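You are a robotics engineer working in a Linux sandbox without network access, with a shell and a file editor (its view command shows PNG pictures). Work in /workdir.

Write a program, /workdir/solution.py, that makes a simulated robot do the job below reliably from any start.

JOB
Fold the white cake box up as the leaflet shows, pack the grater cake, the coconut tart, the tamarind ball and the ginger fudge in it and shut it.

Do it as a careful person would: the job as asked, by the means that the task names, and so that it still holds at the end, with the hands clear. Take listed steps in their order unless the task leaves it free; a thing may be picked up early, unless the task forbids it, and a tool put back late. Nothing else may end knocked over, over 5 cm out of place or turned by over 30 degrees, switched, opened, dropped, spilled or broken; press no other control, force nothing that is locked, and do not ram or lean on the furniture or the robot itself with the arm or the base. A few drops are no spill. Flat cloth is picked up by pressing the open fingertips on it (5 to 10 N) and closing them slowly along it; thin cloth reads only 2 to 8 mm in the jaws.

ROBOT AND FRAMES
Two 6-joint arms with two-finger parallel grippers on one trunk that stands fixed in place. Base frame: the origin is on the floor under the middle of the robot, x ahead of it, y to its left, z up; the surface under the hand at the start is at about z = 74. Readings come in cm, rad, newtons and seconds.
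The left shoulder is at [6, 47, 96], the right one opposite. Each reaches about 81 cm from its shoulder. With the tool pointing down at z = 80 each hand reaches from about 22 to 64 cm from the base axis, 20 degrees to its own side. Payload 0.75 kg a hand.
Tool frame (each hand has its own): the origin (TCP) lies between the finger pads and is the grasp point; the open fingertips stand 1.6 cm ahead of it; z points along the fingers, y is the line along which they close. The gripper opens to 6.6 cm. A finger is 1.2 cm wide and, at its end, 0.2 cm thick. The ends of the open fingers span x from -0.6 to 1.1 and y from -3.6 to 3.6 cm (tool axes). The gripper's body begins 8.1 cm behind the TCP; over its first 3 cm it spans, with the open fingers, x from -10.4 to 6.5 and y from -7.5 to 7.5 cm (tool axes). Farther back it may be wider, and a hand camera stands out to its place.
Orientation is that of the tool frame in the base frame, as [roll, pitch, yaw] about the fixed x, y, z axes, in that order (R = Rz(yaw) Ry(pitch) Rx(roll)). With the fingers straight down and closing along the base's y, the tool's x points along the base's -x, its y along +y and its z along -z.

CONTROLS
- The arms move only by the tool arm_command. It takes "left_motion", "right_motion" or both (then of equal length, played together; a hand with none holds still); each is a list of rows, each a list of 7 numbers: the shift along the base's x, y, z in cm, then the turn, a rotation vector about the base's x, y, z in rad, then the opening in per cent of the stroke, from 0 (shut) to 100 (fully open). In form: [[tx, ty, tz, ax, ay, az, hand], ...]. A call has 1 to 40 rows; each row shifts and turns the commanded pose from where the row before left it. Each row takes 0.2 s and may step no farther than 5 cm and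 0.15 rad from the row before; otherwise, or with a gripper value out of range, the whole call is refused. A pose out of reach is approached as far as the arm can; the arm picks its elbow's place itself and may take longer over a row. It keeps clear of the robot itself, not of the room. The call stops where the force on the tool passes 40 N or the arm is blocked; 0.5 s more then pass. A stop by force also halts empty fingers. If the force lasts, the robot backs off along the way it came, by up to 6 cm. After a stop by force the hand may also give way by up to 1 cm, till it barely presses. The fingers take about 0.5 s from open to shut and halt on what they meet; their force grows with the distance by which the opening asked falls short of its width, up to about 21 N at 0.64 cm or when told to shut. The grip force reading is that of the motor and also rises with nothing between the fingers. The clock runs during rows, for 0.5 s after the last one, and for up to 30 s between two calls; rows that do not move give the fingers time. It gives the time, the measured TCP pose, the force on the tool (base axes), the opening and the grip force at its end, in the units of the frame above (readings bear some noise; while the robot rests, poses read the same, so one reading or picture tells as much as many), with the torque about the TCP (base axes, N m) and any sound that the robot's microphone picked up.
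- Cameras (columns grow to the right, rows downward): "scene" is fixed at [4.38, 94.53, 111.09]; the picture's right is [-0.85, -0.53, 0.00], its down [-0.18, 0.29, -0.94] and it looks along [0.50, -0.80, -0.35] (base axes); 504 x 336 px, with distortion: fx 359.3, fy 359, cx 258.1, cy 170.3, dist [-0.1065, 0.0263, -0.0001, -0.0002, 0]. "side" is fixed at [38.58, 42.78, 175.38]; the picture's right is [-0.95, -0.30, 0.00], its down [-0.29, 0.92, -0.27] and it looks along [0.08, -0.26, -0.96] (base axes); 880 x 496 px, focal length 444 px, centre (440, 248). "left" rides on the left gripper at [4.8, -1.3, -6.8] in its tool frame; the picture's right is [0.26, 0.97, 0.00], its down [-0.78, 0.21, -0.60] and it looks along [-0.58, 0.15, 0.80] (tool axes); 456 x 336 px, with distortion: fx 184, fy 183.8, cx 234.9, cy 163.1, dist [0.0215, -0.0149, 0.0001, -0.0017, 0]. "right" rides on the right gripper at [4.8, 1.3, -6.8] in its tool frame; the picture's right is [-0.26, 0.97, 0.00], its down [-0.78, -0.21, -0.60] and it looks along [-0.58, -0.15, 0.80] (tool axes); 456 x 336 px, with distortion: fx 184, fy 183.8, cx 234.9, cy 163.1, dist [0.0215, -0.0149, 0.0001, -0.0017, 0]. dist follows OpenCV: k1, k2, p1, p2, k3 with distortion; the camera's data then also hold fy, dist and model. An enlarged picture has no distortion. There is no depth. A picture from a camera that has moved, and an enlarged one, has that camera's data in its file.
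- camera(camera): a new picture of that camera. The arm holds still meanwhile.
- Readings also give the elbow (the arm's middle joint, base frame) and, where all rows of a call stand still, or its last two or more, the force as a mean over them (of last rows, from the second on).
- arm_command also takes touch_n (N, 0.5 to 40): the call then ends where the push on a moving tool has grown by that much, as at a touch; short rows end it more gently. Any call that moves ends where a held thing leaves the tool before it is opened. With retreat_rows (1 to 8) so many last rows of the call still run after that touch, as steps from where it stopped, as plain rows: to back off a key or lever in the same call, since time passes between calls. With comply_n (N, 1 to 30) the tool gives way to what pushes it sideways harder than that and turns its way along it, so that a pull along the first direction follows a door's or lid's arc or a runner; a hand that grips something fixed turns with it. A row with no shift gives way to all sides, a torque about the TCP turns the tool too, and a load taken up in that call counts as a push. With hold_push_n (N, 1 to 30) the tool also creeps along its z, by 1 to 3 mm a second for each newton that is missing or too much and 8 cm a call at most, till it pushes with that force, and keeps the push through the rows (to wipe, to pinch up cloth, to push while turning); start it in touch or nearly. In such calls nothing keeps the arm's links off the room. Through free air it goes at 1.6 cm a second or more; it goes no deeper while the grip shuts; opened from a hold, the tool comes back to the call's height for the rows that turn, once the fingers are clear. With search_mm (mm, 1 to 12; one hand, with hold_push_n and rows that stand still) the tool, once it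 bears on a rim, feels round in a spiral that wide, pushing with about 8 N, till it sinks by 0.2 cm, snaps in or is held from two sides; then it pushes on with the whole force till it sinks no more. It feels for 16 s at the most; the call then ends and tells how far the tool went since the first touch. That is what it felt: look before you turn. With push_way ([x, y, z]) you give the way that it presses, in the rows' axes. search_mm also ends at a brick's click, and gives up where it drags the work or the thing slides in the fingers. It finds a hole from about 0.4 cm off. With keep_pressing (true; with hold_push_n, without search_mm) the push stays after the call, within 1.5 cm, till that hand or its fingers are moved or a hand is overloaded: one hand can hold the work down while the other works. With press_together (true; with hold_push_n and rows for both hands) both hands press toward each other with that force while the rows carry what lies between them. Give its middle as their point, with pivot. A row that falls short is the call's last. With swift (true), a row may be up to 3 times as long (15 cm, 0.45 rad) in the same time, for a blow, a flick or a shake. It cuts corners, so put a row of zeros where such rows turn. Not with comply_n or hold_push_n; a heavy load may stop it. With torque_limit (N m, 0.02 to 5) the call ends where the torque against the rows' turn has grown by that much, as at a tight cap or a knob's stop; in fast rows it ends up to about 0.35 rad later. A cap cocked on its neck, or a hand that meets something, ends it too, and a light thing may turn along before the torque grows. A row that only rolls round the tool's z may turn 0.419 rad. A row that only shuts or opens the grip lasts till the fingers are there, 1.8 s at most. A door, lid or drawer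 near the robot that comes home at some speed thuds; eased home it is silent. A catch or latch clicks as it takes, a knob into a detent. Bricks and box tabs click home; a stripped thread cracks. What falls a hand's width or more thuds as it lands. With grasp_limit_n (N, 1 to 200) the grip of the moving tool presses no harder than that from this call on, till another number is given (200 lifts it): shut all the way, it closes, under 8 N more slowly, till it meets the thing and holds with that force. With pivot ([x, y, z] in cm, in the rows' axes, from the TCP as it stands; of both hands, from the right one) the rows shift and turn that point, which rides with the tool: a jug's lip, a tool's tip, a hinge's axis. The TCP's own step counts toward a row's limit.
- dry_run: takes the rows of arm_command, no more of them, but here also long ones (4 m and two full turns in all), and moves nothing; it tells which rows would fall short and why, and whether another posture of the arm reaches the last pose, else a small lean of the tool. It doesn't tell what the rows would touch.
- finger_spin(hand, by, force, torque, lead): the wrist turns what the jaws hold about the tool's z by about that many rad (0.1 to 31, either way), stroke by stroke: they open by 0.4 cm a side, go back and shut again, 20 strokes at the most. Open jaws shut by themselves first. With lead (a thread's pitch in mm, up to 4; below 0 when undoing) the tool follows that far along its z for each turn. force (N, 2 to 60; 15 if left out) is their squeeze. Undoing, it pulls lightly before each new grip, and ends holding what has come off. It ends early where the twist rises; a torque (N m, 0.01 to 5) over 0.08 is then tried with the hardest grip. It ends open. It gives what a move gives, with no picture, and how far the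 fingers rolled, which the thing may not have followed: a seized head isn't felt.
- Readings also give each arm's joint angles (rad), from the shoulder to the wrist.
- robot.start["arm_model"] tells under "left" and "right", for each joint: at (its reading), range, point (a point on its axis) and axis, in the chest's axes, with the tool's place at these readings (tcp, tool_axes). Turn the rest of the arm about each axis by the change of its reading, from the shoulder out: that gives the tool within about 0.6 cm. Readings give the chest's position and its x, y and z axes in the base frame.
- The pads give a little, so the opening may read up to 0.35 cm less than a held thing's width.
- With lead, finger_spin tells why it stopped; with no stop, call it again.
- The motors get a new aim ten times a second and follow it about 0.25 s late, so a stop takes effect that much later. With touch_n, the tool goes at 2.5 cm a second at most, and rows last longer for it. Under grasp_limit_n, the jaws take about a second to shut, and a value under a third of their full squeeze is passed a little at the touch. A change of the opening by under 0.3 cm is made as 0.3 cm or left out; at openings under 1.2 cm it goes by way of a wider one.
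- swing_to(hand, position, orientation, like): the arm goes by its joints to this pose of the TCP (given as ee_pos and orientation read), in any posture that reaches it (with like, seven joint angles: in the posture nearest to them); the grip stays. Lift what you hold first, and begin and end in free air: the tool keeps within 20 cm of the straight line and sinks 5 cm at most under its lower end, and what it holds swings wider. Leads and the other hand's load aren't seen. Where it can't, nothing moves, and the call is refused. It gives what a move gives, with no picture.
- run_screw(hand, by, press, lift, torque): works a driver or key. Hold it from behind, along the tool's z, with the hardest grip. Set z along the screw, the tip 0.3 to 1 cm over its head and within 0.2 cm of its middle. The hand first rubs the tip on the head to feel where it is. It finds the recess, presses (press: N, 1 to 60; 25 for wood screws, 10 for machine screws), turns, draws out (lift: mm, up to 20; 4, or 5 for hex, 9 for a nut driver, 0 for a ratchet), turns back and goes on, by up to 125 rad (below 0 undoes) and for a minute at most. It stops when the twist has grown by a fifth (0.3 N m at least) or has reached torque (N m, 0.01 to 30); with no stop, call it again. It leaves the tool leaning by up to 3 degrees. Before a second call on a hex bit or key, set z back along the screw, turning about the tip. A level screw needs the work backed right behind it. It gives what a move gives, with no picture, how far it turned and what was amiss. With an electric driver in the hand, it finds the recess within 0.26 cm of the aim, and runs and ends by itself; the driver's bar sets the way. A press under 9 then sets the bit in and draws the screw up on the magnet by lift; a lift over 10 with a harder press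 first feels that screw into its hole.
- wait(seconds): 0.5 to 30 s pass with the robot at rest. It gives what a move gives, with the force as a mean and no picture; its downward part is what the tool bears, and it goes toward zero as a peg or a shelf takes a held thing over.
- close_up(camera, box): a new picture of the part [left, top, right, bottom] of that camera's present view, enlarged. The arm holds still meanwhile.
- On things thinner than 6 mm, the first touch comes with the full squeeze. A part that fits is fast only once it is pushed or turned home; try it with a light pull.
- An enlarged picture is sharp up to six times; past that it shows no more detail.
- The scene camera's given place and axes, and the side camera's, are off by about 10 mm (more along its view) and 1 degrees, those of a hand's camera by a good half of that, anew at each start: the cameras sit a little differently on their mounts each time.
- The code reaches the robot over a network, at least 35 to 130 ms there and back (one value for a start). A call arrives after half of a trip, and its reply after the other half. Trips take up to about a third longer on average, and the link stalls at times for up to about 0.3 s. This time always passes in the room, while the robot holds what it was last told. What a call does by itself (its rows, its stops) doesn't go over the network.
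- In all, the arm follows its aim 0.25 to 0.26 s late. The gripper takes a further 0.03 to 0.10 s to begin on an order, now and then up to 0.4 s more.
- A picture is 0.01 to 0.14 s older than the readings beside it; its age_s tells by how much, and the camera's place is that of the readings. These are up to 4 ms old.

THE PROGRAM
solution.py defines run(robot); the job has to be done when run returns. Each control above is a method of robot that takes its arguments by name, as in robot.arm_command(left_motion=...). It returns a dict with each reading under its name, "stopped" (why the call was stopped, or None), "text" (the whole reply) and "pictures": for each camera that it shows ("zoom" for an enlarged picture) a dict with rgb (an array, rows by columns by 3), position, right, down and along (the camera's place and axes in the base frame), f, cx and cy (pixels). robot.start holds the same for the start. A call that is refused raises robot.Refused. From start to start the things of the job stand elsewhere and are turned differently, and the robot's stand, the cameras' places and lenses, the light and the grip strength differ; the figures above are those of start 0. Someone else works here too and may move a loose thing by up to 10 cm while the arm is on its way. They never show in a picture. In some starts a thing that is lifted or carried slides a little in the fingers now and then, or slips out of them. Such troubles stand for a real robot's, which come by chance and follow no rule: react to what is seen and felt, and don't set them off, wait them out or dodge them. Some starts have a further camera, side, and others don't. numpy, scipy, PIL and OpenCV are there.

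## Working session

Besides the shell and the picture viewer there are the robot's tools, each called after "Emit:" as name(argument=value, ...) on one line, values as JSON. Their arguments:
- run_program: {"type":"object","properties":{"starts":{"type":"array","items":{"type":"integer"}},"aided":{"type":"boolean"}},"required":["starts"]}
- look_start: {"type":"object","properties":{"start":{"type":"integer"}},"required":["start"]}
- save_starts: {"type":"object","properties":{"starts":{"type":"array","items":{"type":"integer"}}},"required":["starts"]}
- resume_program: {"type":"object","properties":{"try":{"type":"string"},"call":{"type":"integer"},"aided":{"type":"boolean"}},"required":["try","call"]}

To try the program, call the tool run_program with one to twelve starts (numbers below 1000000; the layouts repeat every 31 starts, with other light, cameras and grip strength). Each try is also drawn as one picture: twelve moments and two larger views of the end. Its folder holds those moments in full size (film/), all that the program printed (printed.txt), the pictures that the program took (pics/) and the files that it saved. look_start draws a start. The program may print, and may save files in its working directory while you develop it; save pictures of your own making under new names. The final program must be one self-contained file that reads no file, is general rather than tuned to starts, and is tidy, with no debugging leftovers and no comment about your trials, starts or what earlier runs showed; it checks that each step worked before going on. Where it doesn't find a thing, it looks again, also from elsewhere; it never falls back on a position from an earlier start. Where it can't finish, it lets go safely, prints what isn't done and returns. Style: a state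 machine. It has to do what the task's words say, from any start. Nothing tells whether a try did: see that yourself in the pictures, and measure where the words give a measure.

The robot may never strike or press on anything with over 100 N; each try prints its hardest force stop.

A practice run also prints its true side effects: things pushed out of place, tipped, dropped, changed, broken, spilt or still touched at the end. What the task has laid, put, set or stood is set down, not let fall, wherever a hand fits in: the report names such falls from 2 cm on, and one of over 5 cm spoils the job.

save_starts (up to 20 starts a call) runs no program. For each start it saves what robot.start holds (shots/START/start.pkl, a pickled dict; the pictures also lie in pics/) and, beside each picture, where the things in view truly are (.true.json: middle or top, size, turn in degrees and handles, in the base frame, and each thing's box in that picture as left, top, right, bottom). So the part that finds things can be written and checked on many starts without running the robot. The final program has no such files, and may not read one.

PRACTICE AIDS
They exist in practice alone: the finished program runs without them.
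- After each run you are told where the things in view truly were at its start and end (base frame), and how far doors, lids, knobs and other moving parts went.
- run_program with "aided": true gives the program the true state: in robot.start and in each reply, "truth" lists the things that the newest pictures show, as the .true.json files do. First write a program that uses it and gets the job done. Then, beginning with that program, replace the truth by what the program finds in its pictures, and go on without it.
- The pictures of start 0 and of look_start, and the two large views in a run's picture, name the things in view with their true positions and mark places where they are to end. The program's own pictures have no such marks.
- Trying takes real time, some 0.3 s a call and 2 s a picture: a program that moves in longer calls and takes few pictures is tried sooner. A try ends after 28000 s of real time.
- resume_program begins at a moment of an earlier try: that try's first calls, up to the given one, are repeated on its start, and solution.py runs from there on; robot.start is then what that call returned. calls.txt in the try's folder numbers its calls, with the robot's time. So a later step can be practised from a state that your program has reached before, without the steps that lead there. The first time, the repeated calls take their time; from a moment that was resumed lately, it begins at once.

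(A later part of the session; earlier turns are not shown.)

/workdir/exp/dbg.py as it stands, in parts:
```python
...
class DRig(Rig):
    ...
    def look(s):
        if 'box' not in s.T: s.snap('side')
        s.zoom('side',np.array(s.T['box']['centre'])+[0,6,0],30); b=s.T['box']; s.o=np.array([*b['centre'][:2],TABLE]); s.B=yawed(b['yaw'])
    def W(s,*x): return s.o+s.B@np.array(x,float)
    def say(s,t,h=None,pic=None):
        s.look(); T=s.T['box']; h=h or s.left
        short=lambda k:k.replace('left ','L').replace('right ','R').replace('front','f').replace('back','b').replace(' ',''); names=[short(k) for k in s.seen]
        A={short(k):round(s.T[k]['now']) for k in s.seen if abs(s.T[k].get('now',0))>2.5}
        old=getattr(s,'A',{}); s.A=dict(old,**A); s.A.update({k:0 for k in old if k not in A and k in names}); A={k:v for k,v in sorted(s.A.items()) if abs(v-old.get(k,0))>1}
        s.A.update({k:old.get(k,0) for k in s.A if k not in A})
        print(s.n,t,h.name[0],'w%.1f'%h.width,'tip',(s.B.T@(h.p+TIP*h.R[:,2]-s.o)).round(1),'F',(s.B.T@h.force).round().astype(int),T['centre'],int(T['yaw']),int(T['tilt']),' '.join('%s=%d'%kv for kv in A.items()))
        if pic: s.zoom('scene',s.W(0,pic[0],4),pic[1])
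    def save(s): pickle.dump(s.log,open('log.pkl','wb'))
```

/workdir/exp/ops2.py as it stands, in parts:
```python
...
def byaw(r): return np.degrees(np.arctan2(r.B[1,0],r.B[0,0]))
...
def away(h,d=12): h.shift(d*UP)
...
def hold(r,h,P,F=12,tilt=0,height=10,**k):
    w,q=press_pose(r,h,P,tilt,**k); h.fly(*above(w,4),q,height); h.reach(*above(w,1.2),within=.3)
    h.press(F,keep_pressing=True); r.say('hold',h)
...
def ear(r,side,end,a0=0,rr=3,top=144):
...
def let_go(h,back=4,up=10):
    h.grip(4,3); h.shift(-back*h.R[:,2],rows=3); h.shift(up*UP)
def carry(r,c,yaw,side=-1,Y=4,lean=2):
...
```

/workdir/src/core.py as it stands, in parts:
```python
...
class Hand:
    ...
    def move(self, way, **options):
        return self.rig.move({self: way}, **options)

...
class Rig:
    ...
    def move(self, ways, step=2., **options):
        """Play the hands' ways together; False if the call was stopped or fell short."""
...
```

```bash
cd /workdir && cat src/core.py
```

```text
import numpy as np
import cv2
from scipy.spatial.transform import Rotation

TABLE = 74.0
UP = np.array([0., 0., 1.])
STROKE = 6.6
TIP = 1.6
FLIP = np.diag([-1., -1., 1.])


# ---------------------------------------------------------------- geometry

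def unit(v):
    v = np.asarray(v, float)
    return v / np.linalg.norm(v)


def spin(v):
    """Rotation matrix of a rotation vector."""
    return cv2.Rodrigues(np.asarray(v, float))[0]


def rotvec(R):
    return Rotation.from_matrix(R).as_rotvec()


def yawed(degrees):
    return spin([0, 0, np.radians(degrees)])


def frame(z, y):
    """Tool axes with the fingers along z that close along y."""
    z = unit(z)
    y = unit(y - z * (z @ y))
    return np.array([np.cross(y, z), y, z]).T


# ---------------------------------------------------------------- arms

class Kinematics:
    """Closed-form model of one arm, used to choose postures that keep off the joints' ends."""
    JOINTS = [0, 1, 3, 4, 5, 6]
    FRICTION = np.array([.003, .0175, .009, .004, .005, .004])
    HULL = np.array([[0, 7.5, -8.1], [0, -7.5, -8.1], [0, 7.5, -11], [0, -7.5, -11], [-10.4, 2, -8.1],
                     [-10.4, -2, -8.1], [6.5, 2.5, -6.5], [6.5, -2.5, -6.5], [0, 0, -20]])

    def __init__(self, model, chest):
        self.at = np.array(model['at'])[self.JOINTS]
        self.low, self.high = np.array(model['range'])[self.JOINTS].T
        self.axes = np.array([unit(a) for a in np.array(model['axis'])[self.JOINTS]])
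        self.points = np.array(model['point'])[self.JOINTS] + chest
        self.shoulder, elbow, wrist = self.points[[1, 2, 4]]
        u, _, v = np.linalg.svd(np.array(model['tool_axes']).T)
        self.tool = u @ v
        self.offset = self.tool.T @ (np.array(model['tcp']) + chest - wrist)
        self.upper, self.fore = np.linalg.norm(elbow - self.shoulder), np.linalg.norm(wrist - elbow)
        self.zero = self.arm_angles(wrist)
        self.wrist_axes = frame(self.axes[3], self.axes[4])
        self.straight = self.tool.T @ spin(self.axes[4] * self.at[4]) @ self.wrist_axes

    def arm_angles(self, wrist):
        d = wrist - self.shoulder
        n, a, b = np.linalg.norm(d), self.upper, self.fore
        lift = np.arccos(np.clip((a * a + n * n - b * b) / (2 * a * n), -1, 1))
        bend = np.arccos(np.clip((a * a + b * b - n * n) / (2 * a * b), -1, 1))
        return np.array([np.arctan2(d[1], d[0]) * self.axes[0, 2], -np.arcsin(d[2] / n) - lift, -bend])

    def orientation(self, q):
        R = np.eye(3)
        for axis, angle in zip(self.axes, q - self.at):
            R = R @ spin(axis * angle)
        return R @ self.tool

    def lag(self, q, p, sense):
        """Shift and turn by which friction keeps the tool at p behind its command when the joints move so."""
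        R, origin, shift, turn = np.eye(3), np.zeros(3), np.zeros(3), np.zeros(3)
        joints = []
        for axis, point, angle in zip(self.axes, self.points, q - self.at):
            joints.append((R @ axis, R @ point + origin))
            R = R @ spin(axis * angle)
            origin = joints[-1][1] - R @ point
        friction = self.FRICTION * [1, np.linalg.norm((joints[4][1] - self.shoulder)[:2]) / 45, 1, 1, 1, 1]
        for (axis, point), angle in zip(joints, friction * sense):
            shift, turn = shift + angle * np.cross(axis, p - point), turn + angle * axis
        return shift, turn

    def postures(self, p, R, near):
        """Both wrist solutions for a pose, the one nearer to the joints `near` first."""
        d = self.arm_angles(p - R @ self.offset) - self.zero
        A = spin(self.axes[0] * d[0]) @ spin(self.axes[1] * d[1]) @ spin(self.axes[2] * d[2])
        M = self.wrist_axes.T @ A.T @ R @ self.straight
        a, b, c = np.arctan2(M[1, 2], M[0, 2]), np.arccos(np.clip(M[2, 2], -1, 1)), np.arctan2(M[2, 1], -M[2, 0])
        found = []
        for w in ((a, b, c), (a + np.pi, -b, c + np.pi)):
            q = np.r_[self.at[:3] + d, self.at[3] + w[0], w[1], self.at[5] + w[2]]
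            q[[3, 5]] += 2 * np.pi * np.round((near - q)[[3, 5]] / (2 * np.pi))
            found.append(q)
        return sorted(found, key=lambda q: np.abs(q - near).sum())

    def margin(self, q, p, R):
        """Room (about rad) to the joints' ends, the wrist's dead point, the table and the robot's stand."""
        hull = p + self.HULL @ R.T
        stretch = self.upper + self.fore - np.linalg.norm(p - R @ self.offset - self.shoulder)
        stand = np.maximum(hull[:, 0] - 19, hull[:, 2] - 86).min()
        return min((q - self.low).min(), (self.high - q).min(), stretch / 3, abs(q[4]) - .12,
                   (hull[:, 2].min() - TABLE) / 8, stand / 8)

    def follow(self, q, way):
        """Joints at the end of straight moves through the poses, and the least margin on the way."""
        worst = np.inf
        for (p, R, *_), (P, Q, *_) in zip([way[0]] + way[:-1], way):
            turn = rotvec(Q @ R.T)
            n = int(max(np.linalg.norm(P - p) / 5, np.linalg.norm(turn) / .2)) + 1
            for k in range(1, n + 1):
                pose = p + (P - p) * k / n, spin(turn * k / n) @ R
                q = self.postures(*pose, q)[0]
                worst = min(worst, self.margin(q, *pose))
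        return q, worst

    def best(self, ways):
        """Of {key: (way, cost)}, the one with most room: (score, key, first joints)."""
        found = []
        for key, (way, cost) in ways.items():
            q = max(self.postures(*way[0][:2], np.zeros(6)), key=lambda q: q[4])
            found.append((min(self.follow(q, way)[1], .25) - cost, key, q))
        return max(found, key=lambda f: f[0])


class Hand:
    """One arm: its readings, the opening last asked of it and the way in which each joint last moved."""

    def __init__(self, rig, name, start):
        self.rig, self.name = rig, name
        self.kin = Kinematics(start['arm_model'][name], np.array(start['chest position']))
        self.opening, self.sense = min(STROKE, self.width), np.zeros(6)

    p = property(lambda self: np.array(self.rig.now[self.name + '_ee_pos'], float))
    R = property(lambda self: Rotation.from_euler('xyz', self.rig.now[self.name + '_orientation']).as_matrix())
    q = property(lambda self: np.array(self.rig.now[self.name + '_joint angles'])[Kinematics.JOINTS])
    tip = property(lambda self: self.p + TIP * self.R[:, 2])
    width = property(lambda self: self.rig.now[self.name + '_width'])
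    force = property(lambda self: np.array(self.rig.now[self.name + '_ft_force']))

    def poses(self, way, step):
        """Short steps from here through waypoints (position, orientation, opening[, least rows]); None keeps a value."""
        p, R, w = self.p, self.R, self.opening
        yield p, R, w
        for P, Q, W, *least in way:
            P, Q, W = (p if P is None else P), (R if Q is None else Q), (w if W is None else W)
            turn = rotvec(Q @ R.T)
            n = int(max(np.ceil(np.linalg.norm(P - p) / step), np.ceil(np.linalg.norm(turn) / .13), 1, *least))
            for k in np.arange(1, n + 1) / n:
                yield p + (P - p) * k, spin(turn * k) @ R, w + (W - w) * k
            p, R, w = P, Q, W

    def rows(self, way, step):
        """Rows for a way, each ahead of the wanted pose by what the joints' friction takes."""
        rows, q, last = [], self.q, None
        for p, R, w in self.poses(way, step):
            q, before = self.kin.postures(p, R, q)[0], q
            if last:
                self.sense = np.clip(self.sense + (q - before) / .0015, -1, 1)
            shift, turn = self.kin.lag(q, p, self.sense)
            aim = p + shift, spin(turn) @ R
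            if last:
                shift, turn = aim[0] - last[0], rotvec(aim[1] @ last[1].T)
                n = int(max(np.linalg.norm(shift) / 4.9, np.linalg.norm(turn) / .149)) + 1
                rows += [[float(x) for x in (*shift / n, *turn / n, np.clip(w / STROKE * 100, 0, 100))]] * n
            last, self.opening = aim, w
        return rows

    def move(self, way, **options):
        return self.rig.move({self: way}, **options)

    def shift(self, d, opening=None, rows=1, **options):
        return self.move([(self.p + d, None, opening, rows)], **options)

    def grip(self, opening, rows=4, **options):
        return self.move([(None, None, opening, rows)], **options)

    def press(self, force, rows=8, way=-UP, **options):
        return self.move([(None, None, None, rows)], hold_push_n=force, push_way=[float(x) for x in way], **options)

    def reach(self, p, R, opening=None, within=.2):
        """Go to a pose through free air, and trim till the reading agrees."""
        for _ in range(3):
            if np.linalg.norm(p - self.p) < within and np.linalg.norm(rotvec(R @ self.R.T)) < within / 6:
                break
            if not self.move([(p, R, opening, 2)]):
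                return False
        return True

    def fly(self, p, R, opening, q, height):
        """Rise to a height over the table, cross to above p with the wrist turning toward the joints q, and sink."""
        start, q0 = self.p, self.q
        a, b = (np.r_[x[:2], max(x[2], TABLE + height)] for x in (start, p))
        n = int(np.abs(q - q0).max() / .5) + 1
        way = [(a, self.R, None)] if a[2] > start[2] + .5 else []
        way += [(a + (b - a) * k / n, self.kin.orientation(q0 + (q - q0) * k / n), opening) for k in range(1, n)]
        return self.move(way + [(b, R, opening), (p, R, opening)], step=3.5)


class Rig:
    """The robot with its latest readings."""

    def __init__(self, robot, start):
        self.robot, self.now = robot, dict(robot.start)
        self.left, self.right = Hand(self, 'left', start), Hand(self, 'right', start)

    def call(self, control, **arguments):
        reply = getattr(self.robot, control)(**arguments)
        self.now.update(reply)
        return reply

    def move(self, ways, step=2., **options):
        """Play the hands' ways together; False if the call was stopped or fell short."""
        rows = {hand: hand.rows(way, step) for hand, way in ways.items()}
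        before = {hand: hand.q for hand in ways}
        n = max(map(len, rows.values()))
        for own in rows.values():
            own += [[0.] * 6 + own[-1][6:]] * (n - len(own))
        for k in range(0, n, 40):
            reply = self.call('arm_command', **{h.name + '_motion': r[k:k + 40] for h, r in rows.items()}, **options)
            done = not reply['stopped'] and 'out of reach' not in reply['text']
            if not done:
                break
        if not done or 'hold_push_n' in options:
            for hand, q in before.items():
                hand.sense = np.clip(hand.sense + (hand.q - q) / .003, -1, 1) * done
        return done
```

```bash
cd /workdir && cat exp/dbg.py && cat exp/ops2.py && cat mk.sh tools/out.sh
```

```text
import pickle
np.set_printoptions(precision=2,suppress=True,linewidth=200)
_out=open('out.txt','w')
def print(*a):
    _out.write(' '.join(str(x) for x in a)+'\n'); _out.flush()
def proj(c,P):
    q=np.asarray(P,float)-c['position']; z=q@c['along']; x=q@c['right']/z; y=q@c['down']/z
    return np.stack([c['f']*x+c['cx'],c.get('fy',c['f'])*y+c['cy']],-1)
class DRig(Rig):
    def __init__(s,robot):
        st=robot.start if 'arm_model' in robot.start else MODEL
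        s.T={}; s.n=0; s.cams={}; s.log=[]; Rig.__init__(s,robot,st); s.note(robot.start)
    def note(s,r):
        s.seen=[]
        for t in r.get('truth',[]):
            n=t['name'].replace('white cake box','box').replace('box ',''); s.T[n]=t; s.seen.append(n)
        for c,p in r.get('pictures',{}).items():
            if c!='zoom': s.cams[c]=p
        s.log.append({k:v for k,v in r.items() if k!='pictures'})
    def call(s,control,**a):
        r=Rig.call(s,control,**a); s.n+=1; s.note(r)
        if r.get('stopped'): print('  !',s.n,r['stopped'][:110])
        for l in r['text'].split('\n'):
            if 'out of reach' in l: print('  !',s.n,l[:5],l[55:170])
            if 'sound' in l or 'click' in l: print('  !',s.n,l[:170])
        return r
    def snap(s,cam): return s.call('camera',camera=cam)['pictures'][cam]
    def zoom(s,cam,P,rad):
        if cam not in s.cams or cam in('left','right'): s.snap(cam)
        c=s.cams[cam]; u=proj(c,P); d=(np.array(P)-c['position'])@c['along']; k=rad*c['f']/d; H,W=c['rgb'].shape[:2]
        b=[u[0]-k*W/H,u[1]-k,u[0]+k*W/H,u[1]+k]
        b=[int(np.clip(b[0],0,W-9)),int(np.clip(b[1],0,H-9)),int(np.clip(b[2],8,W)),int(np.clip(b[3],8,H))]
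        return s.call('close_up',camera=cam,box=b)['pictures']['zoom']
    def look(s):
        if 'box' not in s.T: s.snap('side')
        s.zoom('side',np.array(s.T['box']['centre'])+[0,6,0],30); b=s.T['box']; s.o=np.array([*b['centre'][:2],TABLE]); s.B=yawed(b['yaw'])
    def W(s,*x): return s.o+s.B@np.array(x,float)
    def say(s,t,h=None,pic=None):
        s.look(); T=s.T['box']; h=h or s.left
        short=lambda k:k.replace('left ','L').replace('right ','R').replace('front','f').replace('back','b').replace(' ',''); names=[short(k) for k in s.seen]
        A={short(k):round(s.T[k]['now']) for k in s.seen if abs(s.T[k].get('now',0))>2.5}
        old=getattr(s,'A',{}); s.A=dict(old,**A); s.A.update({k:0 for k in old if k not in A and k in names}); A={k:v for k,v in sorted(s.A.items()) if abs(v-old.get(k,0))>1}
        s.A.update({k:old.get(k,0) for k in s.A if k not in A})
        print(s.n,t,h.name[0],'w%.1f'%h.width,'tip',(s.B.T@(h.p+TIP*h.R[:,2]-s.o)).round(1),'F',(s.B.T@h.force).round().astype(int),T['centre'],int(T['yaw']),int(T['tilt']),' '.join('%s=%d'%kv for kv in A.items()))
        if pic: s.zoom('scene',s.W(0,pic[0],4),pic[1])
    def save(s): pickle.dump(s.log,open('log.pkl','wb'))

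DOWN=[0,0,-1]
class Edge:
    """hand poses at a flap that lies toward -x of the axes A, with its hinge through H"""
    def __init__(s,H,A,sway=0,flip=False): s.H,s.A,s.sway,s.flip=H,A,sway,flip
    def axes(s,lean):
        t,g=np.radians([lean,s.sway]); n=s.A@[np.cos(t),0,np.sin(t)]; R=frame(s.A@[np.cos(g)*np.sin(t),np.sin(g),-np.cos(g)*np.cos(t)],n)
        return (R@FLIP if s.flip else R),n
    def tip(s,out,z,lean,w,rows=1):
        R,n=s.axes(lean); return (s.H+s.A@[-out,0,z]+n*w/2-TIP*R[:,2],R,w,rows)
    def pinch(s,angle,r,w=0,z=.15,rows=1):
        R,n=s.axes(90-angle); a=np.radians(angle); return (s.H+s.A@[-r*np.cos(a),0,z+r*np.sin(a)]-TIP*R[:,2],R,w,rows)
    def where(s,h):
        n=h.R[:,1]*np.sign(h.R[:,1]@s.A[:,0]); v=s.A.T@(h.p-n*h.width/2+TIP*h.R[:,2]-s.H); return (v*[-1,1,1]).round(1)
def choose(h,H,A,way,sways=(0,-10,10,-20,20,-30,30)):
    E={(g,f):Edge(H,A,g,f) for g in sways for f in (False,True)}
    sc,k,q=h.kin.best({k:(way(e),abs(k[0])*.003) for k,e in E.items()})
    print('   plan',h.name,k,round(sc,2),q.round(1)); return E[k],q
def above(w,d): return (w[0]+d*UP,)+tuple(w[1:3])
def byaw(r): return np.degrees(np.arctan2(r.B[1,0],r.B[0,0]))
def tipz(h): return h.tip[2]-TABLE
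def away(h,d=12): h.shift(d*UP)
def press_pose(r,h,P,tilt=0,az=None,rolls=(0,90,180,270)):
    d=P-h.kin.shoulder; az=np.degrees(np.arctan2(d[1],d[0])) if az is None else az; ways={}
    for t in (tilt,tilt+5,tilt+10,tilt+15,tilt+20):
        for roll in rolls:
            R=yawed(az)@spin([0,-np.radians(t),0])@yawed(roll)@np.diag([-1.,1,-1]); ways[t,roll]=([(P-TIP*R[:,2],R,0)],t*.002+np.linalg.norm(rotvec(R@h.R.T))*.02)
    sc,k,q=h.kin.best(ways); print('   press',k,round(sc,2)); return ways[k][0][0],q
def hold(r,h,P,F=12,tilt=0,height=10,**k):
    w,q=press_pose(r,h,P,tilt,**k); h.fly(*above(w,4),q,height); h.reach(*above(w,1.2),within=.3)
    h.press(F,keep_pressing=True); r.say('hold',h)
def drag(r,X,Y,d):
    h=r.left; w,q=press_pose(r,h,r.W(X,Y,.3)); h.fly(*above(w,3),q,8); h.reach(*above(w,1),within=.4)
    h.press(5,6); goal=h.p[:2]+d
    for j in range(3):
        d=goal-h.p[:2]
        if np.linalg.norm(d)>.4: h.shift(np.r_[d,0],rows=int(np.linalg.norm(d)/1.2)+2,hold_push_n=5,push_way=DOWN)
    h.shift(6*UP); r.say('drag')
def place(r,c,yaw,pts=((0,-16.5),(0,31.8)),tol=(.8,3)):
    A=yawed(yaw)
    for k in range(6):
        r.look(); err=[(np.r_[c,74]+A@[*p,0]-r.W(*p,0))[:2] for p in pts]
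        w=[np.linalg.norm(err[0])/tol[0],abs(err[1]@A[:2,0])/tol[1]]; i=int(np.argmax(w))
        if w[i]<1: break
        drag(r,*pts[i],err[i])
def park(r):
    h=r.right; R=np.diag([-1.,1,-1]); p=np.array([32,-15,95.]); h.fly(p,R,STROKE,h.kin.postures(p,R,np.array([0,0,0,0,1,0.]))[0],12)
def lift_lid(r,X=0,top=58,over=1.5,lean=20,N=4):
    h=r.left; r.look(); L=20.24
    e,q=choose(h,r.W(X,13.59,0),r.B@yawed(270),lambda e:[e.tip(L+1,0,lean,STROKE),e.tip(L*.57,L*.82,lean,STROKE)],sways=(0,))
    h.fly(*e.tip(L+1,4,lean,STROKE)[:3],q,10); h.reach(*e.tip(L+.8,.8,lean,STROKE)[:3]); h.press(1,4)
    h.shift(e.A@[.8+over,0,0],rows=12,hold_push_n=1,push_way=DOWN); print('   edge',e.where(h),h.force)
    a=0
    for t in (4,9,16,25,35,47,top):
        d=e.A@[np.cos(np.radians(a))-np.cos(np.radians(t)),0,np.sin(np.radians(t))-np.sin(np.radians(a))]*L
        u=e.A@[np.cos(np.radians(a+t)/2),0,-np.sin(np.radians(a+t)/2)]
        h.shift(d,rows=5,hold_push_n=N,push_way=[float(x) for x in u]); a=t
    r.say('%d %s'%(t,e.where(h))); h.shift(e.A@[-6,0,-4],rows=5); h.shift(e.A@[-4,0,0],rows=2); r.say('off')
def grab_front(r,he,lean=40,X=0):
    h=r.right; r.look(); z=max(.9,he-2.6); out=4.97-(he-z)*np.tan(np.radians(lean))+.3
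    way=lambda e:[e.tip(out+3,z,lean,STROKE),e.tip(out,z,lean,STROKE),e.tip(out-.4,z+1,lean,0,8),e.tip(out,z+7,lean,0)]
    e,q=choose(h,r.W(X,-13.9,0),r.B@yawed(90),way); w=way(e)
    h.fly(*above(w[0],2),q,10); h.reach(*w[0][:3],within=.3); h.reach(*w[1][:3],within=.3); r.say('under %s'%e.where(h),h)
    h.move([w[2]]); r.say('shut %s'%e.where(h),h)
def raise_to(r,z):
    h=r.right; d=z-tipz(h); h.shift(d*UP,rows=int(abs(d))+2); r.say('ramp',h)
def catch(r,d,H,Yf,L,he,lean=25,D=3,top=140,drop=False,dwell=10,sways=(0,-10,10,-20,20,-30,30),z0=.15,push=3,wait=0,flat=()):
    h=r.left; r.look(); A=r.B@yawed(d); t=np.radians(lean); gap=.6; P=r.o+A@[-H,Yf,0]
    u,z=L-D*np.sin(t)+gap*np.cos(t),max(.6,he-D*np.cos(t)-gap*np.sin(t)); rr=L-D; a0=90-lean
    def way(g,g1,f):
        e=Edge(P,A,g,f); w=[e.tip(u+5*np.sin(t)+.7,z+5*np.cos(t),lean,STROKE),e.tip(u+.7,z,lean,STROKE),e.tip(u,z,lean,STROKE),e.pinch(a0,rr,z=z0+.2,rows=12)]
        return w+[Edge(P,A,np.interp(a,(a0,105),(g,g1)),f).pinch(a,rr,z=z0+.2) for a in np.linspace(a0,top,13)[1:]]
    sc,k,q=h.kin.best({(g,g1,f):(way(g,g1,f),abs(g)*.002+abs(g-g1)*.003) for g in sways for g1 in {g,0} for f in (0,1)}); print('   plan',k,round(sc,2),q.round(1)); w=way(*k); e=Edge(P,A)
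    h.fly(*w[0][:3],q,12); h.move([w[1],w[2]]); h.reach(*w[2][:3],within=.2); r.say('ready %s'%e.where(h))
    w=w[3:]; ways={h:w[:1]}
    if drop: g=r.right; ways[g]=[(g.p-(tipz(g)-2)*UP,None,None,12)]
    r.move(ways); r.say('shut %s'%e.where(h))
    h.move(w[1:]+[(None,None,None,dwell)],hold_push_n=push,push_way=DOWN); r.say('rolled %s'%e.where(h))
    for _ in range(wait): r.call('wait',seconds=30)
    if flat:
        e=Edge(P,A,k[1],k[2]); o,z,_=e.where(h)[[0,2,1]]
        h.move([e.tip(o,z,90-top+d,3*np.sin(np.radians(d))+.8*min(1,d/15),2) for d in (12,24,36,top-90)]+[e.tip(o,z,0,4.5,2)]); r.say('fork %s'%e.where(h),pic=(0,14))
        for F in flat: h.press(F,10); r.say('flat %d %s'%(F,e.where(h)),pic=(0,14))
        h.move([e.tip(o-.3,2.2,0,4.5,4),e.tip(0,3,0,4.5,4),e.tip(2,3,0,4.5,3),e.tip(2,8,0,4.5,3)]); r.say('free'); return
    h.move(w[-2:5:-1]); h.grip(3.5,3); h.shift(-6*h.R[:,2],rows=3); r.say('free')
def ear(r,side,end,a0=0,rr=3,top=144):
    h=r.left; r.look(); H=r.W(side*8.15,end*8.33,.15); d0=r.B@[0,end,0]
    def way(lean,g0,g1,f):
        t=np.radians(lean); u=r.B@[side*np.sin(t),0,np.cos(t)]
        def pose(a,s,w,rows=1):
            g=np.radians(np.interp(a,(20,90),(g0,g1))); d=spin(u*np.radians(a)*side*end)@d0; R=frame(-u*np.cos(g)+d*np.sin(g),np.cross(u,d)); R=R@FLIP if f else R
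            return (H+u*s+d*rr-TIP*R[:,2],R,w,rows)
        return [pose(a0-4,8,4.5),pose(a0-4,2.2,4.5),pose(a0,2.2,0,6)]+[pose(a,2.2,0) for a in np.linspace(a0,top,13)[1:]]
    sc,k,q=h.kin.best({(l,*g,f):(way(l,*g,f),abs(g[0])*.002+abs(g[1]-g[0])*.002+0) for l in (3,) for g in ((0,0),(15,15),(-15,-15),(15,-15),(-15,15),(15,0),(-15,0)) for f in (0,1)}); print('   plan ear',k,round(sc,2),q.round(1)); w=way(*k)
    h.fly(*w[0][:3],q,12); h.reach(*w[1][:3],within=.25)
    w=w[2:]; h.move(w+[(None,None,None,10)]); r.say('rolled')
    h.move(w[-2:8:-1]); h.grip(3.5,3); h.shift(6*UP,rows=3); r.say('free')
def let_go(h,back=4,up=10):
    h.grip(4,3); h.shift(-back*h.R[:,2],rows=3); h.shift(up*UP)
def carry(r,c,yaw,side=-1,Y=4,lean=2):
    h=r.left; r.look(); t=np.radians(lean)
    def pose(o,B,s,w,f,rows=1):
        u=B@[side*np.sin(t),0,np.cos(t)]; R=frame(-u,B@[np.cos(t),0,-side*np.sin(t)]); R=R@FLIP if f else R
        return (o+B@[side*8.15,Y,.15]+u*s-TIP*R[:,2],R,w,rows)
    way=lambda f:[pose(r.o,r.B,8,4.5,f),pose(r.o,r.B,2,4.5,f),pose(r.o,r.B,2,0,f,6),pose(np.r_[c,TABLE],yawed(yaw),2,0,f,10)]
    sc,k,q=h.kin.best({f:(way(f),0) for f in (0,1)}); print('   carry',k,round(sc,2)); w=way(k)
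    h.fly(*w[0][:3],q,12); h.reach(*w[1][:3],within=.3); h.move(w[2:]); h.reach(*w[3][:3],within=.3)
    h.grip(3,3); h.shift(-7*h.R[:,2]); r.say('carried')
def chain(phi,D,s,d1=15):
    """(Y,z) of a point s along the inner wall's outer face"""
    p=np.array([-8.65,.15])
    for a,l in ((phi,4.91),(phi+d1,.68),(phi+D,s)):
        a=np.radians(a); p=p+l*np.array([-np.cos(a),np.sin(a)])
    return p+.15*np.array([-np.sin(a),-np.cos(a)])
def upper(e,Yz,lean,w,rows=1):
    R,n=e.axes(lean); return (e.H+e.A@[Yz[0],0,Yz[1]]-n*w/2-TIP*R[:,2],R,w,rows)
def where_up(e,h):
    n=h.R[:,1]*np.sign(h.R[:,1]@e.A[:,0]); return (e.A.T@(h.p+n*h.width/2+TIP*h.R[:,2]-e.H)).round(1)
def lower(e,Yz,lean,w,rows=1):
    R,n=e.axes(lean); return (e.H+e.A@[Yz[0],0,Yz[1]]+n*w/2-TIP*R[:,2],R,w,rows)
def polar(a,r): return np.array([-8.65-r*np.cos(np.radians(a)),.15+r*np.sin(np.radians(a))])
def both(e,h):
    n=h.R[:,1]*np.sign(h.R[:,1]@e.A[:,0]); return 'A%s B%s'%tuple((e.A.T@(h.p+k*n*h.width/2+TIP*h.R[:,2]-e.H))[::2].round(1) for k in (-1,1))
def middle(e,Yz,lean,w,rows=1):
    R,n=e.axes(lean); return (e.H+e.A@[Yz[0],0,Yz[1]]-TIP*R[:,2],R,w,rows)
def flatten(r,d,H,Yf,L,a0=74,end=156,over=1.3,F=0,wait=0,sways=(0,-10,10,-20,20),z0=.15):
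    h=r.left; r.look(); A=r.B@yawed(d); P=r.o+A@[-H,Yf,0]
    def way(g,f):
        e=Edge(P,A,g,f)
        def at(a,w=3.2,rows=1,out=0,up=0):
            lean=np.interp(a,(75,100,120,150),(-10,-22,-22,-4)); t=np.radians(min(a,90-lean)); a=np.radians(a); 
            if a>t: u,z=(L-over)*np.cos(a)+.15*np.sin(a),(L-over)*np.sin(a)-.15*np.cos(a)
            else: u,z=L*np.cos(a)+.15-over*np.sin(np.radians(lean)),L*np.sin(a)-over*np.cos(np.radians(lean))
            return e.tip(u+out,z+z0+up-.15,lean,w,rows)
        return [at(a0,4,out=1.2,up=4),at(a0,4,out=1.2)]+[at(a) for a in np.linspace(a0,end,14)]+[at(end,rows=8)]+[at(a,up=.3) for a in (150,130,110,90)]+[at(80,4,out=1,up=.5),at(80,4,out=1,up=4)]
    sc,k,q=h.kin.best({(g,f):(way(g,f),abs(g)*.002) for g in sways for f in (0,1)}); print('   plan',k,round(sc,2),q.round(1)); w=way(*k); e=Edge(P,A)
    h.fly(*w[0][:3],q,12); h.reach(*w[1][:3],within=.25)
    h.move(w[2:16])
    if F: h.press(F,8,keep_pressing=True)
    if wait: r.call('wait',seconds=wait)
    r.say('flat %s'%e.where(h))
    h.move(w[17:]); r.say('free')
#!/bin/bash
cd /workdir && cat src/core.py exp/model0.py exp/dbg.py exp/ops2.py "$@" > solution.py && python3 -m py_compile solution.py
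#!/bin/bash
cat $(ls -d /workdir/runs/* | tail -${1:-1} | head -1)/out.txt
```

```bash
cd /workdir && cat exp/e43.py && echo ------- && cat exp/e34.py && echo ------ && cat exp/e42.py && ls exp | tr '\n' ' ' && tools/out.sh | tail -32
```

```text
def run(robot):
    r=DRig(robot); r.look(); r.right.opening=0; r.say('start',r.right)
    catch(r,180,8.15,0,4.9,3.8,drop=True); away(r.left,6)
    raise_to(r,9.5)
    catch(r,0,8.15,-2,4.9,4.3,drop=True)
    ear(r,-1,1); ear(r,1,1); away(r.left,4)
    let_go(r.right); r.say('let go')
    carry(r,(39,20),-5); away(r.left,6)
    r.left.move([(r.W(0,12,18),None,None)],step=4)
    hold(r,r.right,r.W(-4.5,-12.5,.3),F=8,tilt=30,az=byaw(r)+75,rolls=(0,180)); ear(r,1,-1,a0=-6)
    away(r.left,6); r.left.move([(r.W(0,12,18),None,None)],step=4); away(r.right,5)
    hold(r,r.right,r.W(5,-12.5,.3),F=8,tilt=30,az=byaw(r)+100,rolls=(0,180)); ear(r,-1,-1,a0=-6)
    away(r.left,4); away(r.right,8)
    hold(r,r.left,r.W(0,4.5,.3),F=10,tilt=10); r.say('done',pic=(0,18))
    r.save()
-------
def run(robot):
    r=DRig(robot); r.look(); h=r.right; h.opening=0; r.left.opening=0
    r.left.press(14,4,keep_pressing=True)
    def way(e):
        return [upper(e,(-20.3,3),40,0),upper(e,(-20.3,.9),40,0),
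          upper(e,(-18.3,1.5),38,0,2),upper(e,(-17.6,3),33,0,2),upper(e,(-16.6,4.1),28,0,3),
          upper(e,(-15.3,4.3),28,0,3),upper(e,chain(0,47,3.6),28,0,3),
          upper(e,chain(0,60,3.6),28,0,3),upper(e,chain(0,70,3.6),28,0,3),upper(e,chain(0,80,3.6)+[.2,-.5],28,0,10)]
    e,q=choose(h,r.W(-1,0,0),r.B@yawed(90),way); w=way(e)
    h.fly(*w[0][:3],q,10); h.reach(*w[1][:3],within=.3); h.press(1,5); r.say('down %s'%where_up(e,h),h)
    h.shift(e.A@[2.4,0,0],rows=10,hold_push_n=1,push_way=DOWN); r.say('in %s'%where_up(e,h),h)
    j=2
    for i in (4,5,6,7,9):
        h.move(w[j:i+1]); j=i+1; r.say('%d %s'%(i,where_up(e,h)),h,pic=(-8,12) if i in(6,9) else None)
    h.move([w[7],w[6],upper(e,(-17,4.5),28,0,3)]); r.say('relaxed',h,pic=(-8,12))
    r.save()
------
def run(robot):
    r=DRig(robot); r.look(); r.right.opening=0; r.say('start',r.right)
    flatten(r,180,8.15,0,4.9,a0=80,F=10)
    flatten(r,180,8.15,0,4.9,a0=84,F=10)
    flatten(r,180,8.15,0,4.9,a0=84,F=10,wait=30)
    for k in range(3): r.call('wait',seconds=20); r.say('wait')
    r.save()
arm.py core_old.py dbg.py e1.py e10.py e11.py e12.py e13.py e14.py e15.py e16.py e17.py e18.py e19.py e2.py e20.py e21.py e22.py e23.py e24.py e25.py e26.py e27.py e28.py e29.py e3.py e30.py e31.py e32.py e33.py e34.py e35.py e36.py e37.py e38.py e39.py e4.py e40.py e41.py e42.py e43.py e5.py e6.py e7.py e8.py e9.py kin.py lib.py model0.py ops.py ops2.py ops2_old.py 8 ready [4.2 0.  0.9] l w6.6 tip [9.1 0.2 2.3] F [-15   6   4] [42.9, 19.9, 77.9] 10 16 
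10 shut [ 1.1 -0.3  1.9] l w0.3 tip [ 9.1 -0.3  1.9] F [10 -2 -1] [42.7, 20.3, 74.2] 12 0 Rfear=-6 Rside=58 fwall=20
12 rolled [-1.7  1.1  2.1] l w0.2 tip [ 6.  -1.6  2. ] F [ 0 -7  7] [43.0, 20.5, 74.2] 11 0 Rbear=-4 Rfear=-23 Rside=138
16 free l w3.5 tip [6.9 0.3 5.9] F [ 9 -8 -5] [42.1, 20.8, 74.4] 13 1 Rbear=0 Rfear=-12 Rside=76 fwall=15 innerwall=18 walltop=9
19 ramp r w0.2 tip [ -3.9 -14.2   9.5] F [ 0  1 -6] [42.0, 20.1, 77.6] 14 14 Rfear=-10 fwall=12 innerwall=13 walltop=5
   plan (10, 0, 0) 0.15 [ 1.1  0.5  1.8 -0.5  1.   0.2]
25 ready [4.  0.  1.4] l w6.6 tip [-9.9 -1.6  2.8] F [0 1 6] [42.8, 19.7, 77.4] 13 15 Lbear=4 Rside=74 bwall=4 fwall=16 innerwall=10
27 shut [1.  0.2 1.8] l w0.8 tip [-10.  -2.   2.] F [-4 13 10] [43.3, 20.3, 74.1] 12 0 Lbear=0 Lside=48 Rside=72 bwall=0 fwall=11 innerwall=21 walltop=12
29 rolled [-1.2  0.5  1.1] l w0.2 tip [-6.8 -1.5  1. ] F [-6 12  8] [41.8, 20.4, 74.1] 17 0 Lbear=-7 Lfear=-13 Lside=140
33 free l w3.5 tip [-7.  -3.   7.7] F [-2  1 -7] [42.0, 20.7, 74.4] 15 1 Lbear=0 Lfear=-7 Lside=75 fwall=8
   plan ear (3, 0, 0, 0) 0.25 [ 0.7  0.1  2.3 -0.1  0.7  2.6]
38 rolled l w0.2 tip [-6.2  5.7  2.2] F [-4  8  3] [41.7, 20.9, 74.2] 15 0 Lbear=139 Lfear=-9 Lside=86
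42 free l w3.5 tip [-5.4  7.1  8.2] F [-1  2 -6] [41.7, 21.0, 74.2] 15 0 Lbear=76 Lfear=-7 Lside=73
   plan ear (3, 0, 0, 1) 0.25 [ 0.3  0.5  1.7  0.   1.  -1.1]
47 rolled l w0.2 tip [6.6 5.7 2.4] F [-8  7  3] [41.6, 21.1, 74.1] 15 0 Rbear=144 Rside=82
51 free l w3.5 tip [5.7 7.4 8.3] F [-2  1 -7] [41.5, 21.1, 74.2] 15 0 Rbear=80 Rside=73
56 let go l w3.5 tip [ 5.9  6.8 12.7] F [ 2 -2 -5] [41.5, 21.6, 74.2] 15 0 innerwall=9 lid=12 walltop=0
   carry 0 0.25
63 carried l w3.0 tip [-8.2  4.   9.1] F [ 0  2 -7] [39.3, 20.6, 74.2] -1 0 Lside=76 fwall=6
   press (30, 0) 0.17
71 hold r w0.0 tip [ -4.  -12.    1.1] F [ -5 -12  12] [39.3, 20.5, 74.2] -1 0 Lfear=0 fwall=0
   plan ear (3, 0, 0, 1) 0.2 [0.7 1.  0.8 0.  1.5 2.4]
76 rolled l w0.2 tip [ 6.8 -6.2  2.6] F [-11   9   0] [39.0, 20.8, 74.4] -1 0 Rfear=138 Rside=78 fwall=-3
80 free l w3.5 tip [ 5.9 -8.2  8.6] F [-2  0 -6] [39.0, 20.9, 74.2] -1 0 Rfear=76 Rside=75 fwall=0
   press (45, 0) -0.03
87 hold r w0.0 tip [  5.4 -11.4   0.8] F [-9 -9 11] [38.8, 20.3, 74.2] -1 0 
   plan ear (3, 0, 0, 0) 0.25 [ 1.   0.5  1.7 -0.1  1.  -0.7]
92 rolled l w0.4 tip [-6.7 -6.5  2.6] F [  7 -11  -5] [38.8, 20.4, 74.4] -1 2 Lfear=138 Lside=83
96 free l w3.5 tip [-5.5 -7.7  8.3] F [-2  2 -6] [39.1, 20.6, 74.2] -2 0 Lfear=77 Lside=76
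   press (10, 90) 0.22
102 hold l w0.0 tip [0.  4.6 0.2] F [-7  4 11] [39.3, 20.4, 74.1] -2 0 
103 done l w0.0 tip [0.  4.6 0.2] F [-7  4 11] [39.3, 20.4, 74.1] -2 0 
```

```bash
cd /workdir && cat > exp/e44.py <<'EOF'
def run(robot):
    r=DRig(robot); r.look(); r.right.opening=0; r.say('start',r.right)
    ear(r,-1,1); ear(r,1,1); away(r.left,4)
    let_go(r.right); r.say('let go')
    carry(r,(39,20),-12); away(r.left,6)
    r.left.move([(r.W(0,12,18),None,None)],step=4)
    hold(r,r.right,r.W(-4.5,-12.5,.3),F=8,tilt=30,az=byaw(r)+75,rolls=(0,180)); ear(r,1,-1,a0=-8)
    away(r.left,6); r.left.move([(r.W(0,12,18),None,None)],step=4); away(r.right,5)
    hold(r,r.right,r.W(5,-12.5,.3),F=8,tilt=30,az=byaw(r)+100,rolls=(0,180)); ear(r,-1,-1,a0=-8)
    away(r.left,4); away(r.right,8)
    hold(r,r.left,r.W(0,4.5,.3),F=10,tilt=10); r.say('done',pic=(0,18))
    r.save()
EOF
./mk.sh exp/e44.py
```

```text
(no output)
```

Emit:
resume_program(try="067_start0", call=166, aided=true)

```text
start 0: the program ran to its end; ended at 483 s after 75 calls; force stops 0; side effects: sweet box is still touched; picture: runs/069_start0/film.png
truly, at the start (base frame, cm): white cake box middle [41.0, 19.8, 74.1], turned 17.0 degrees; grater cake middle [45.0, -8.2, 75.5], turned -69.0 degrees; white cake box inside top [41.0, 19.9, 74.3], turned 17.0 degrees; coconut tart middle [47.3, -15.9, 75.4], turned -73.0 degrees; tamarind ball middle [53.0, -5.7, 75.7], turned -73.0 degrees; ginger fudge middle [55.4, -13.4, 75.4], turned 7.0 degrees; white cake box left side middle [30.9, 16.7, 74.1], turned to 0.0 degrees (shut 90.0, open 0.0); white cake box left front ear middle [34.1, 5.9, 74.1], turned to -0.0 degrees (shut 90.0, open 0.0); white cake box front wall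 middle [44.2, 9.1, 74.1], turned to -0.0 degrees (shut 90.0, open 0.0); white cake box wall top middle [45.0, 6.4, 74.1], turned to -0.0 degrees (shut 90.0, open 0.0); white cake box left back ear middle [27.7, 27.3, 74.1], turned to 0.0 degrees (shut 90.0, open 0.0); cooling tray middle [50.2, -10.8, 74.6], turned -73.0 degrees; white cake box inner wall middle [45.8, 3.8, 74.1], turned to 0.0 degrees (shut 90.0, open 0.0); white cake box back wall middle [37.9, 30.4, 74.1], turned to -0.0 degrees (shut 90.0, open 0.0); white cake box right side middle [51.2, 22.8, 74.1], turned to 0.0 degrees (shut 90.0, open 0.0); white cake box right front ear middle [54.4, 12.0, 74.1], turned to -0.0 degrees (shut 90.0, open 0.0)
truly, at the end (base frame, cm): white cake box middle [39.4, 21.2, 74.1], turned -9.0 degrees; grater cake middle [45.0, -9.0, 75.5], turned -70.0 degrees; white cake box inside top [39.5, 21.3, 74.3], turned -9.0 degrees; coconut tart middle [47.3, -15.9, 75.4], turned -73.0 degrees; tamarind ball middle [53.0, -5.7, 75.7], turned -73.0 degrees; ginger fudge middle [55.4, -13.4, 75.4], turned 7.0 degrees; white cake box back wall middle [41.1, 32.1, 74.1], turned to 0.1 degrees (shut 90.0, open 0.0); white cake box left back ear middle [35.2, 30.9, 76.8], turned to 77.0 degrees (shut 90.0, open 0.0); white cake box right back ear middle [46.4, 29.0, 76.8], turned to 78.9 degrees (shut 90.0, open 0.0); white cake box right front ear middle [43.5, 11.4, 76.8], turned to 76.2 degrees (shut 90.0, open 0.0); white cake box left side middle [31.1, 22.4, 76.6], turned to 84.3 degrees (shut 90.0, open 0.0); white cake box wall top middle [37.3, 7.4, 74.2], turned to 0.6 degrees (shut 90.0, open 0.0); white cake box inner wall middle [36.9, 4.7, 74.7], turned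 to 10.5 degrees (shut 90.0, open 0.0); white cake box front wall middle [37.7, 10.2, 74.2], turned to 0.5 degrees (shut 90.0, open 0.0); white cake box right side middle [47.7, 19.9, 76.6], turned to 84.9 degrees (shut 90.0, open 0.0); white cake box left front ear middle [32.6, 13.1, 76.9], turned to 77.3 degrees (shut 90.0, open 0.0)
truly, parts that move: white cake box left side turns from 90 (shut) to 0 (open) degrees: 0 at the start, 0 to 89.2 on the way, 84.3 at the end; white cake box left front ear turns from 90 (shut) to 0 (open) degrees: -0 at the start, -11 to 140.2 on the way, 77.3 at the end; white cake box front wall turns from 90 (shut) to 0 (open) degrees: -0 at the start, -3.3 to 8.6 on the way, 0.5 at the end; white cake box wall top turns from 90 (shut) to 0 (open) degrees: -0 at the start, -0 to 11.3 on the way, 0.6 at the end; white cake box left back ear turns from 90 (shut) to 0 (open) degrees: 0 at the start, -10.5 to 140.8 on the way, 77 at the end; white cake box inner wall turns from 90 (shut) to 0 (open) degrees: 0 at the start, 0 to 23.6 on the way, 10.5 at the end; white cake box back wall turns from 90 (shut) to 0 (open) degrees: -0 at the start, -1.5 to 0.9 on the way, 0.1 at the end; white cake box right side turns from 90 (shut) to 0 (open) degrees: 0 at the start, 0 to 145.7 on the way, 84.9 at the end
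```

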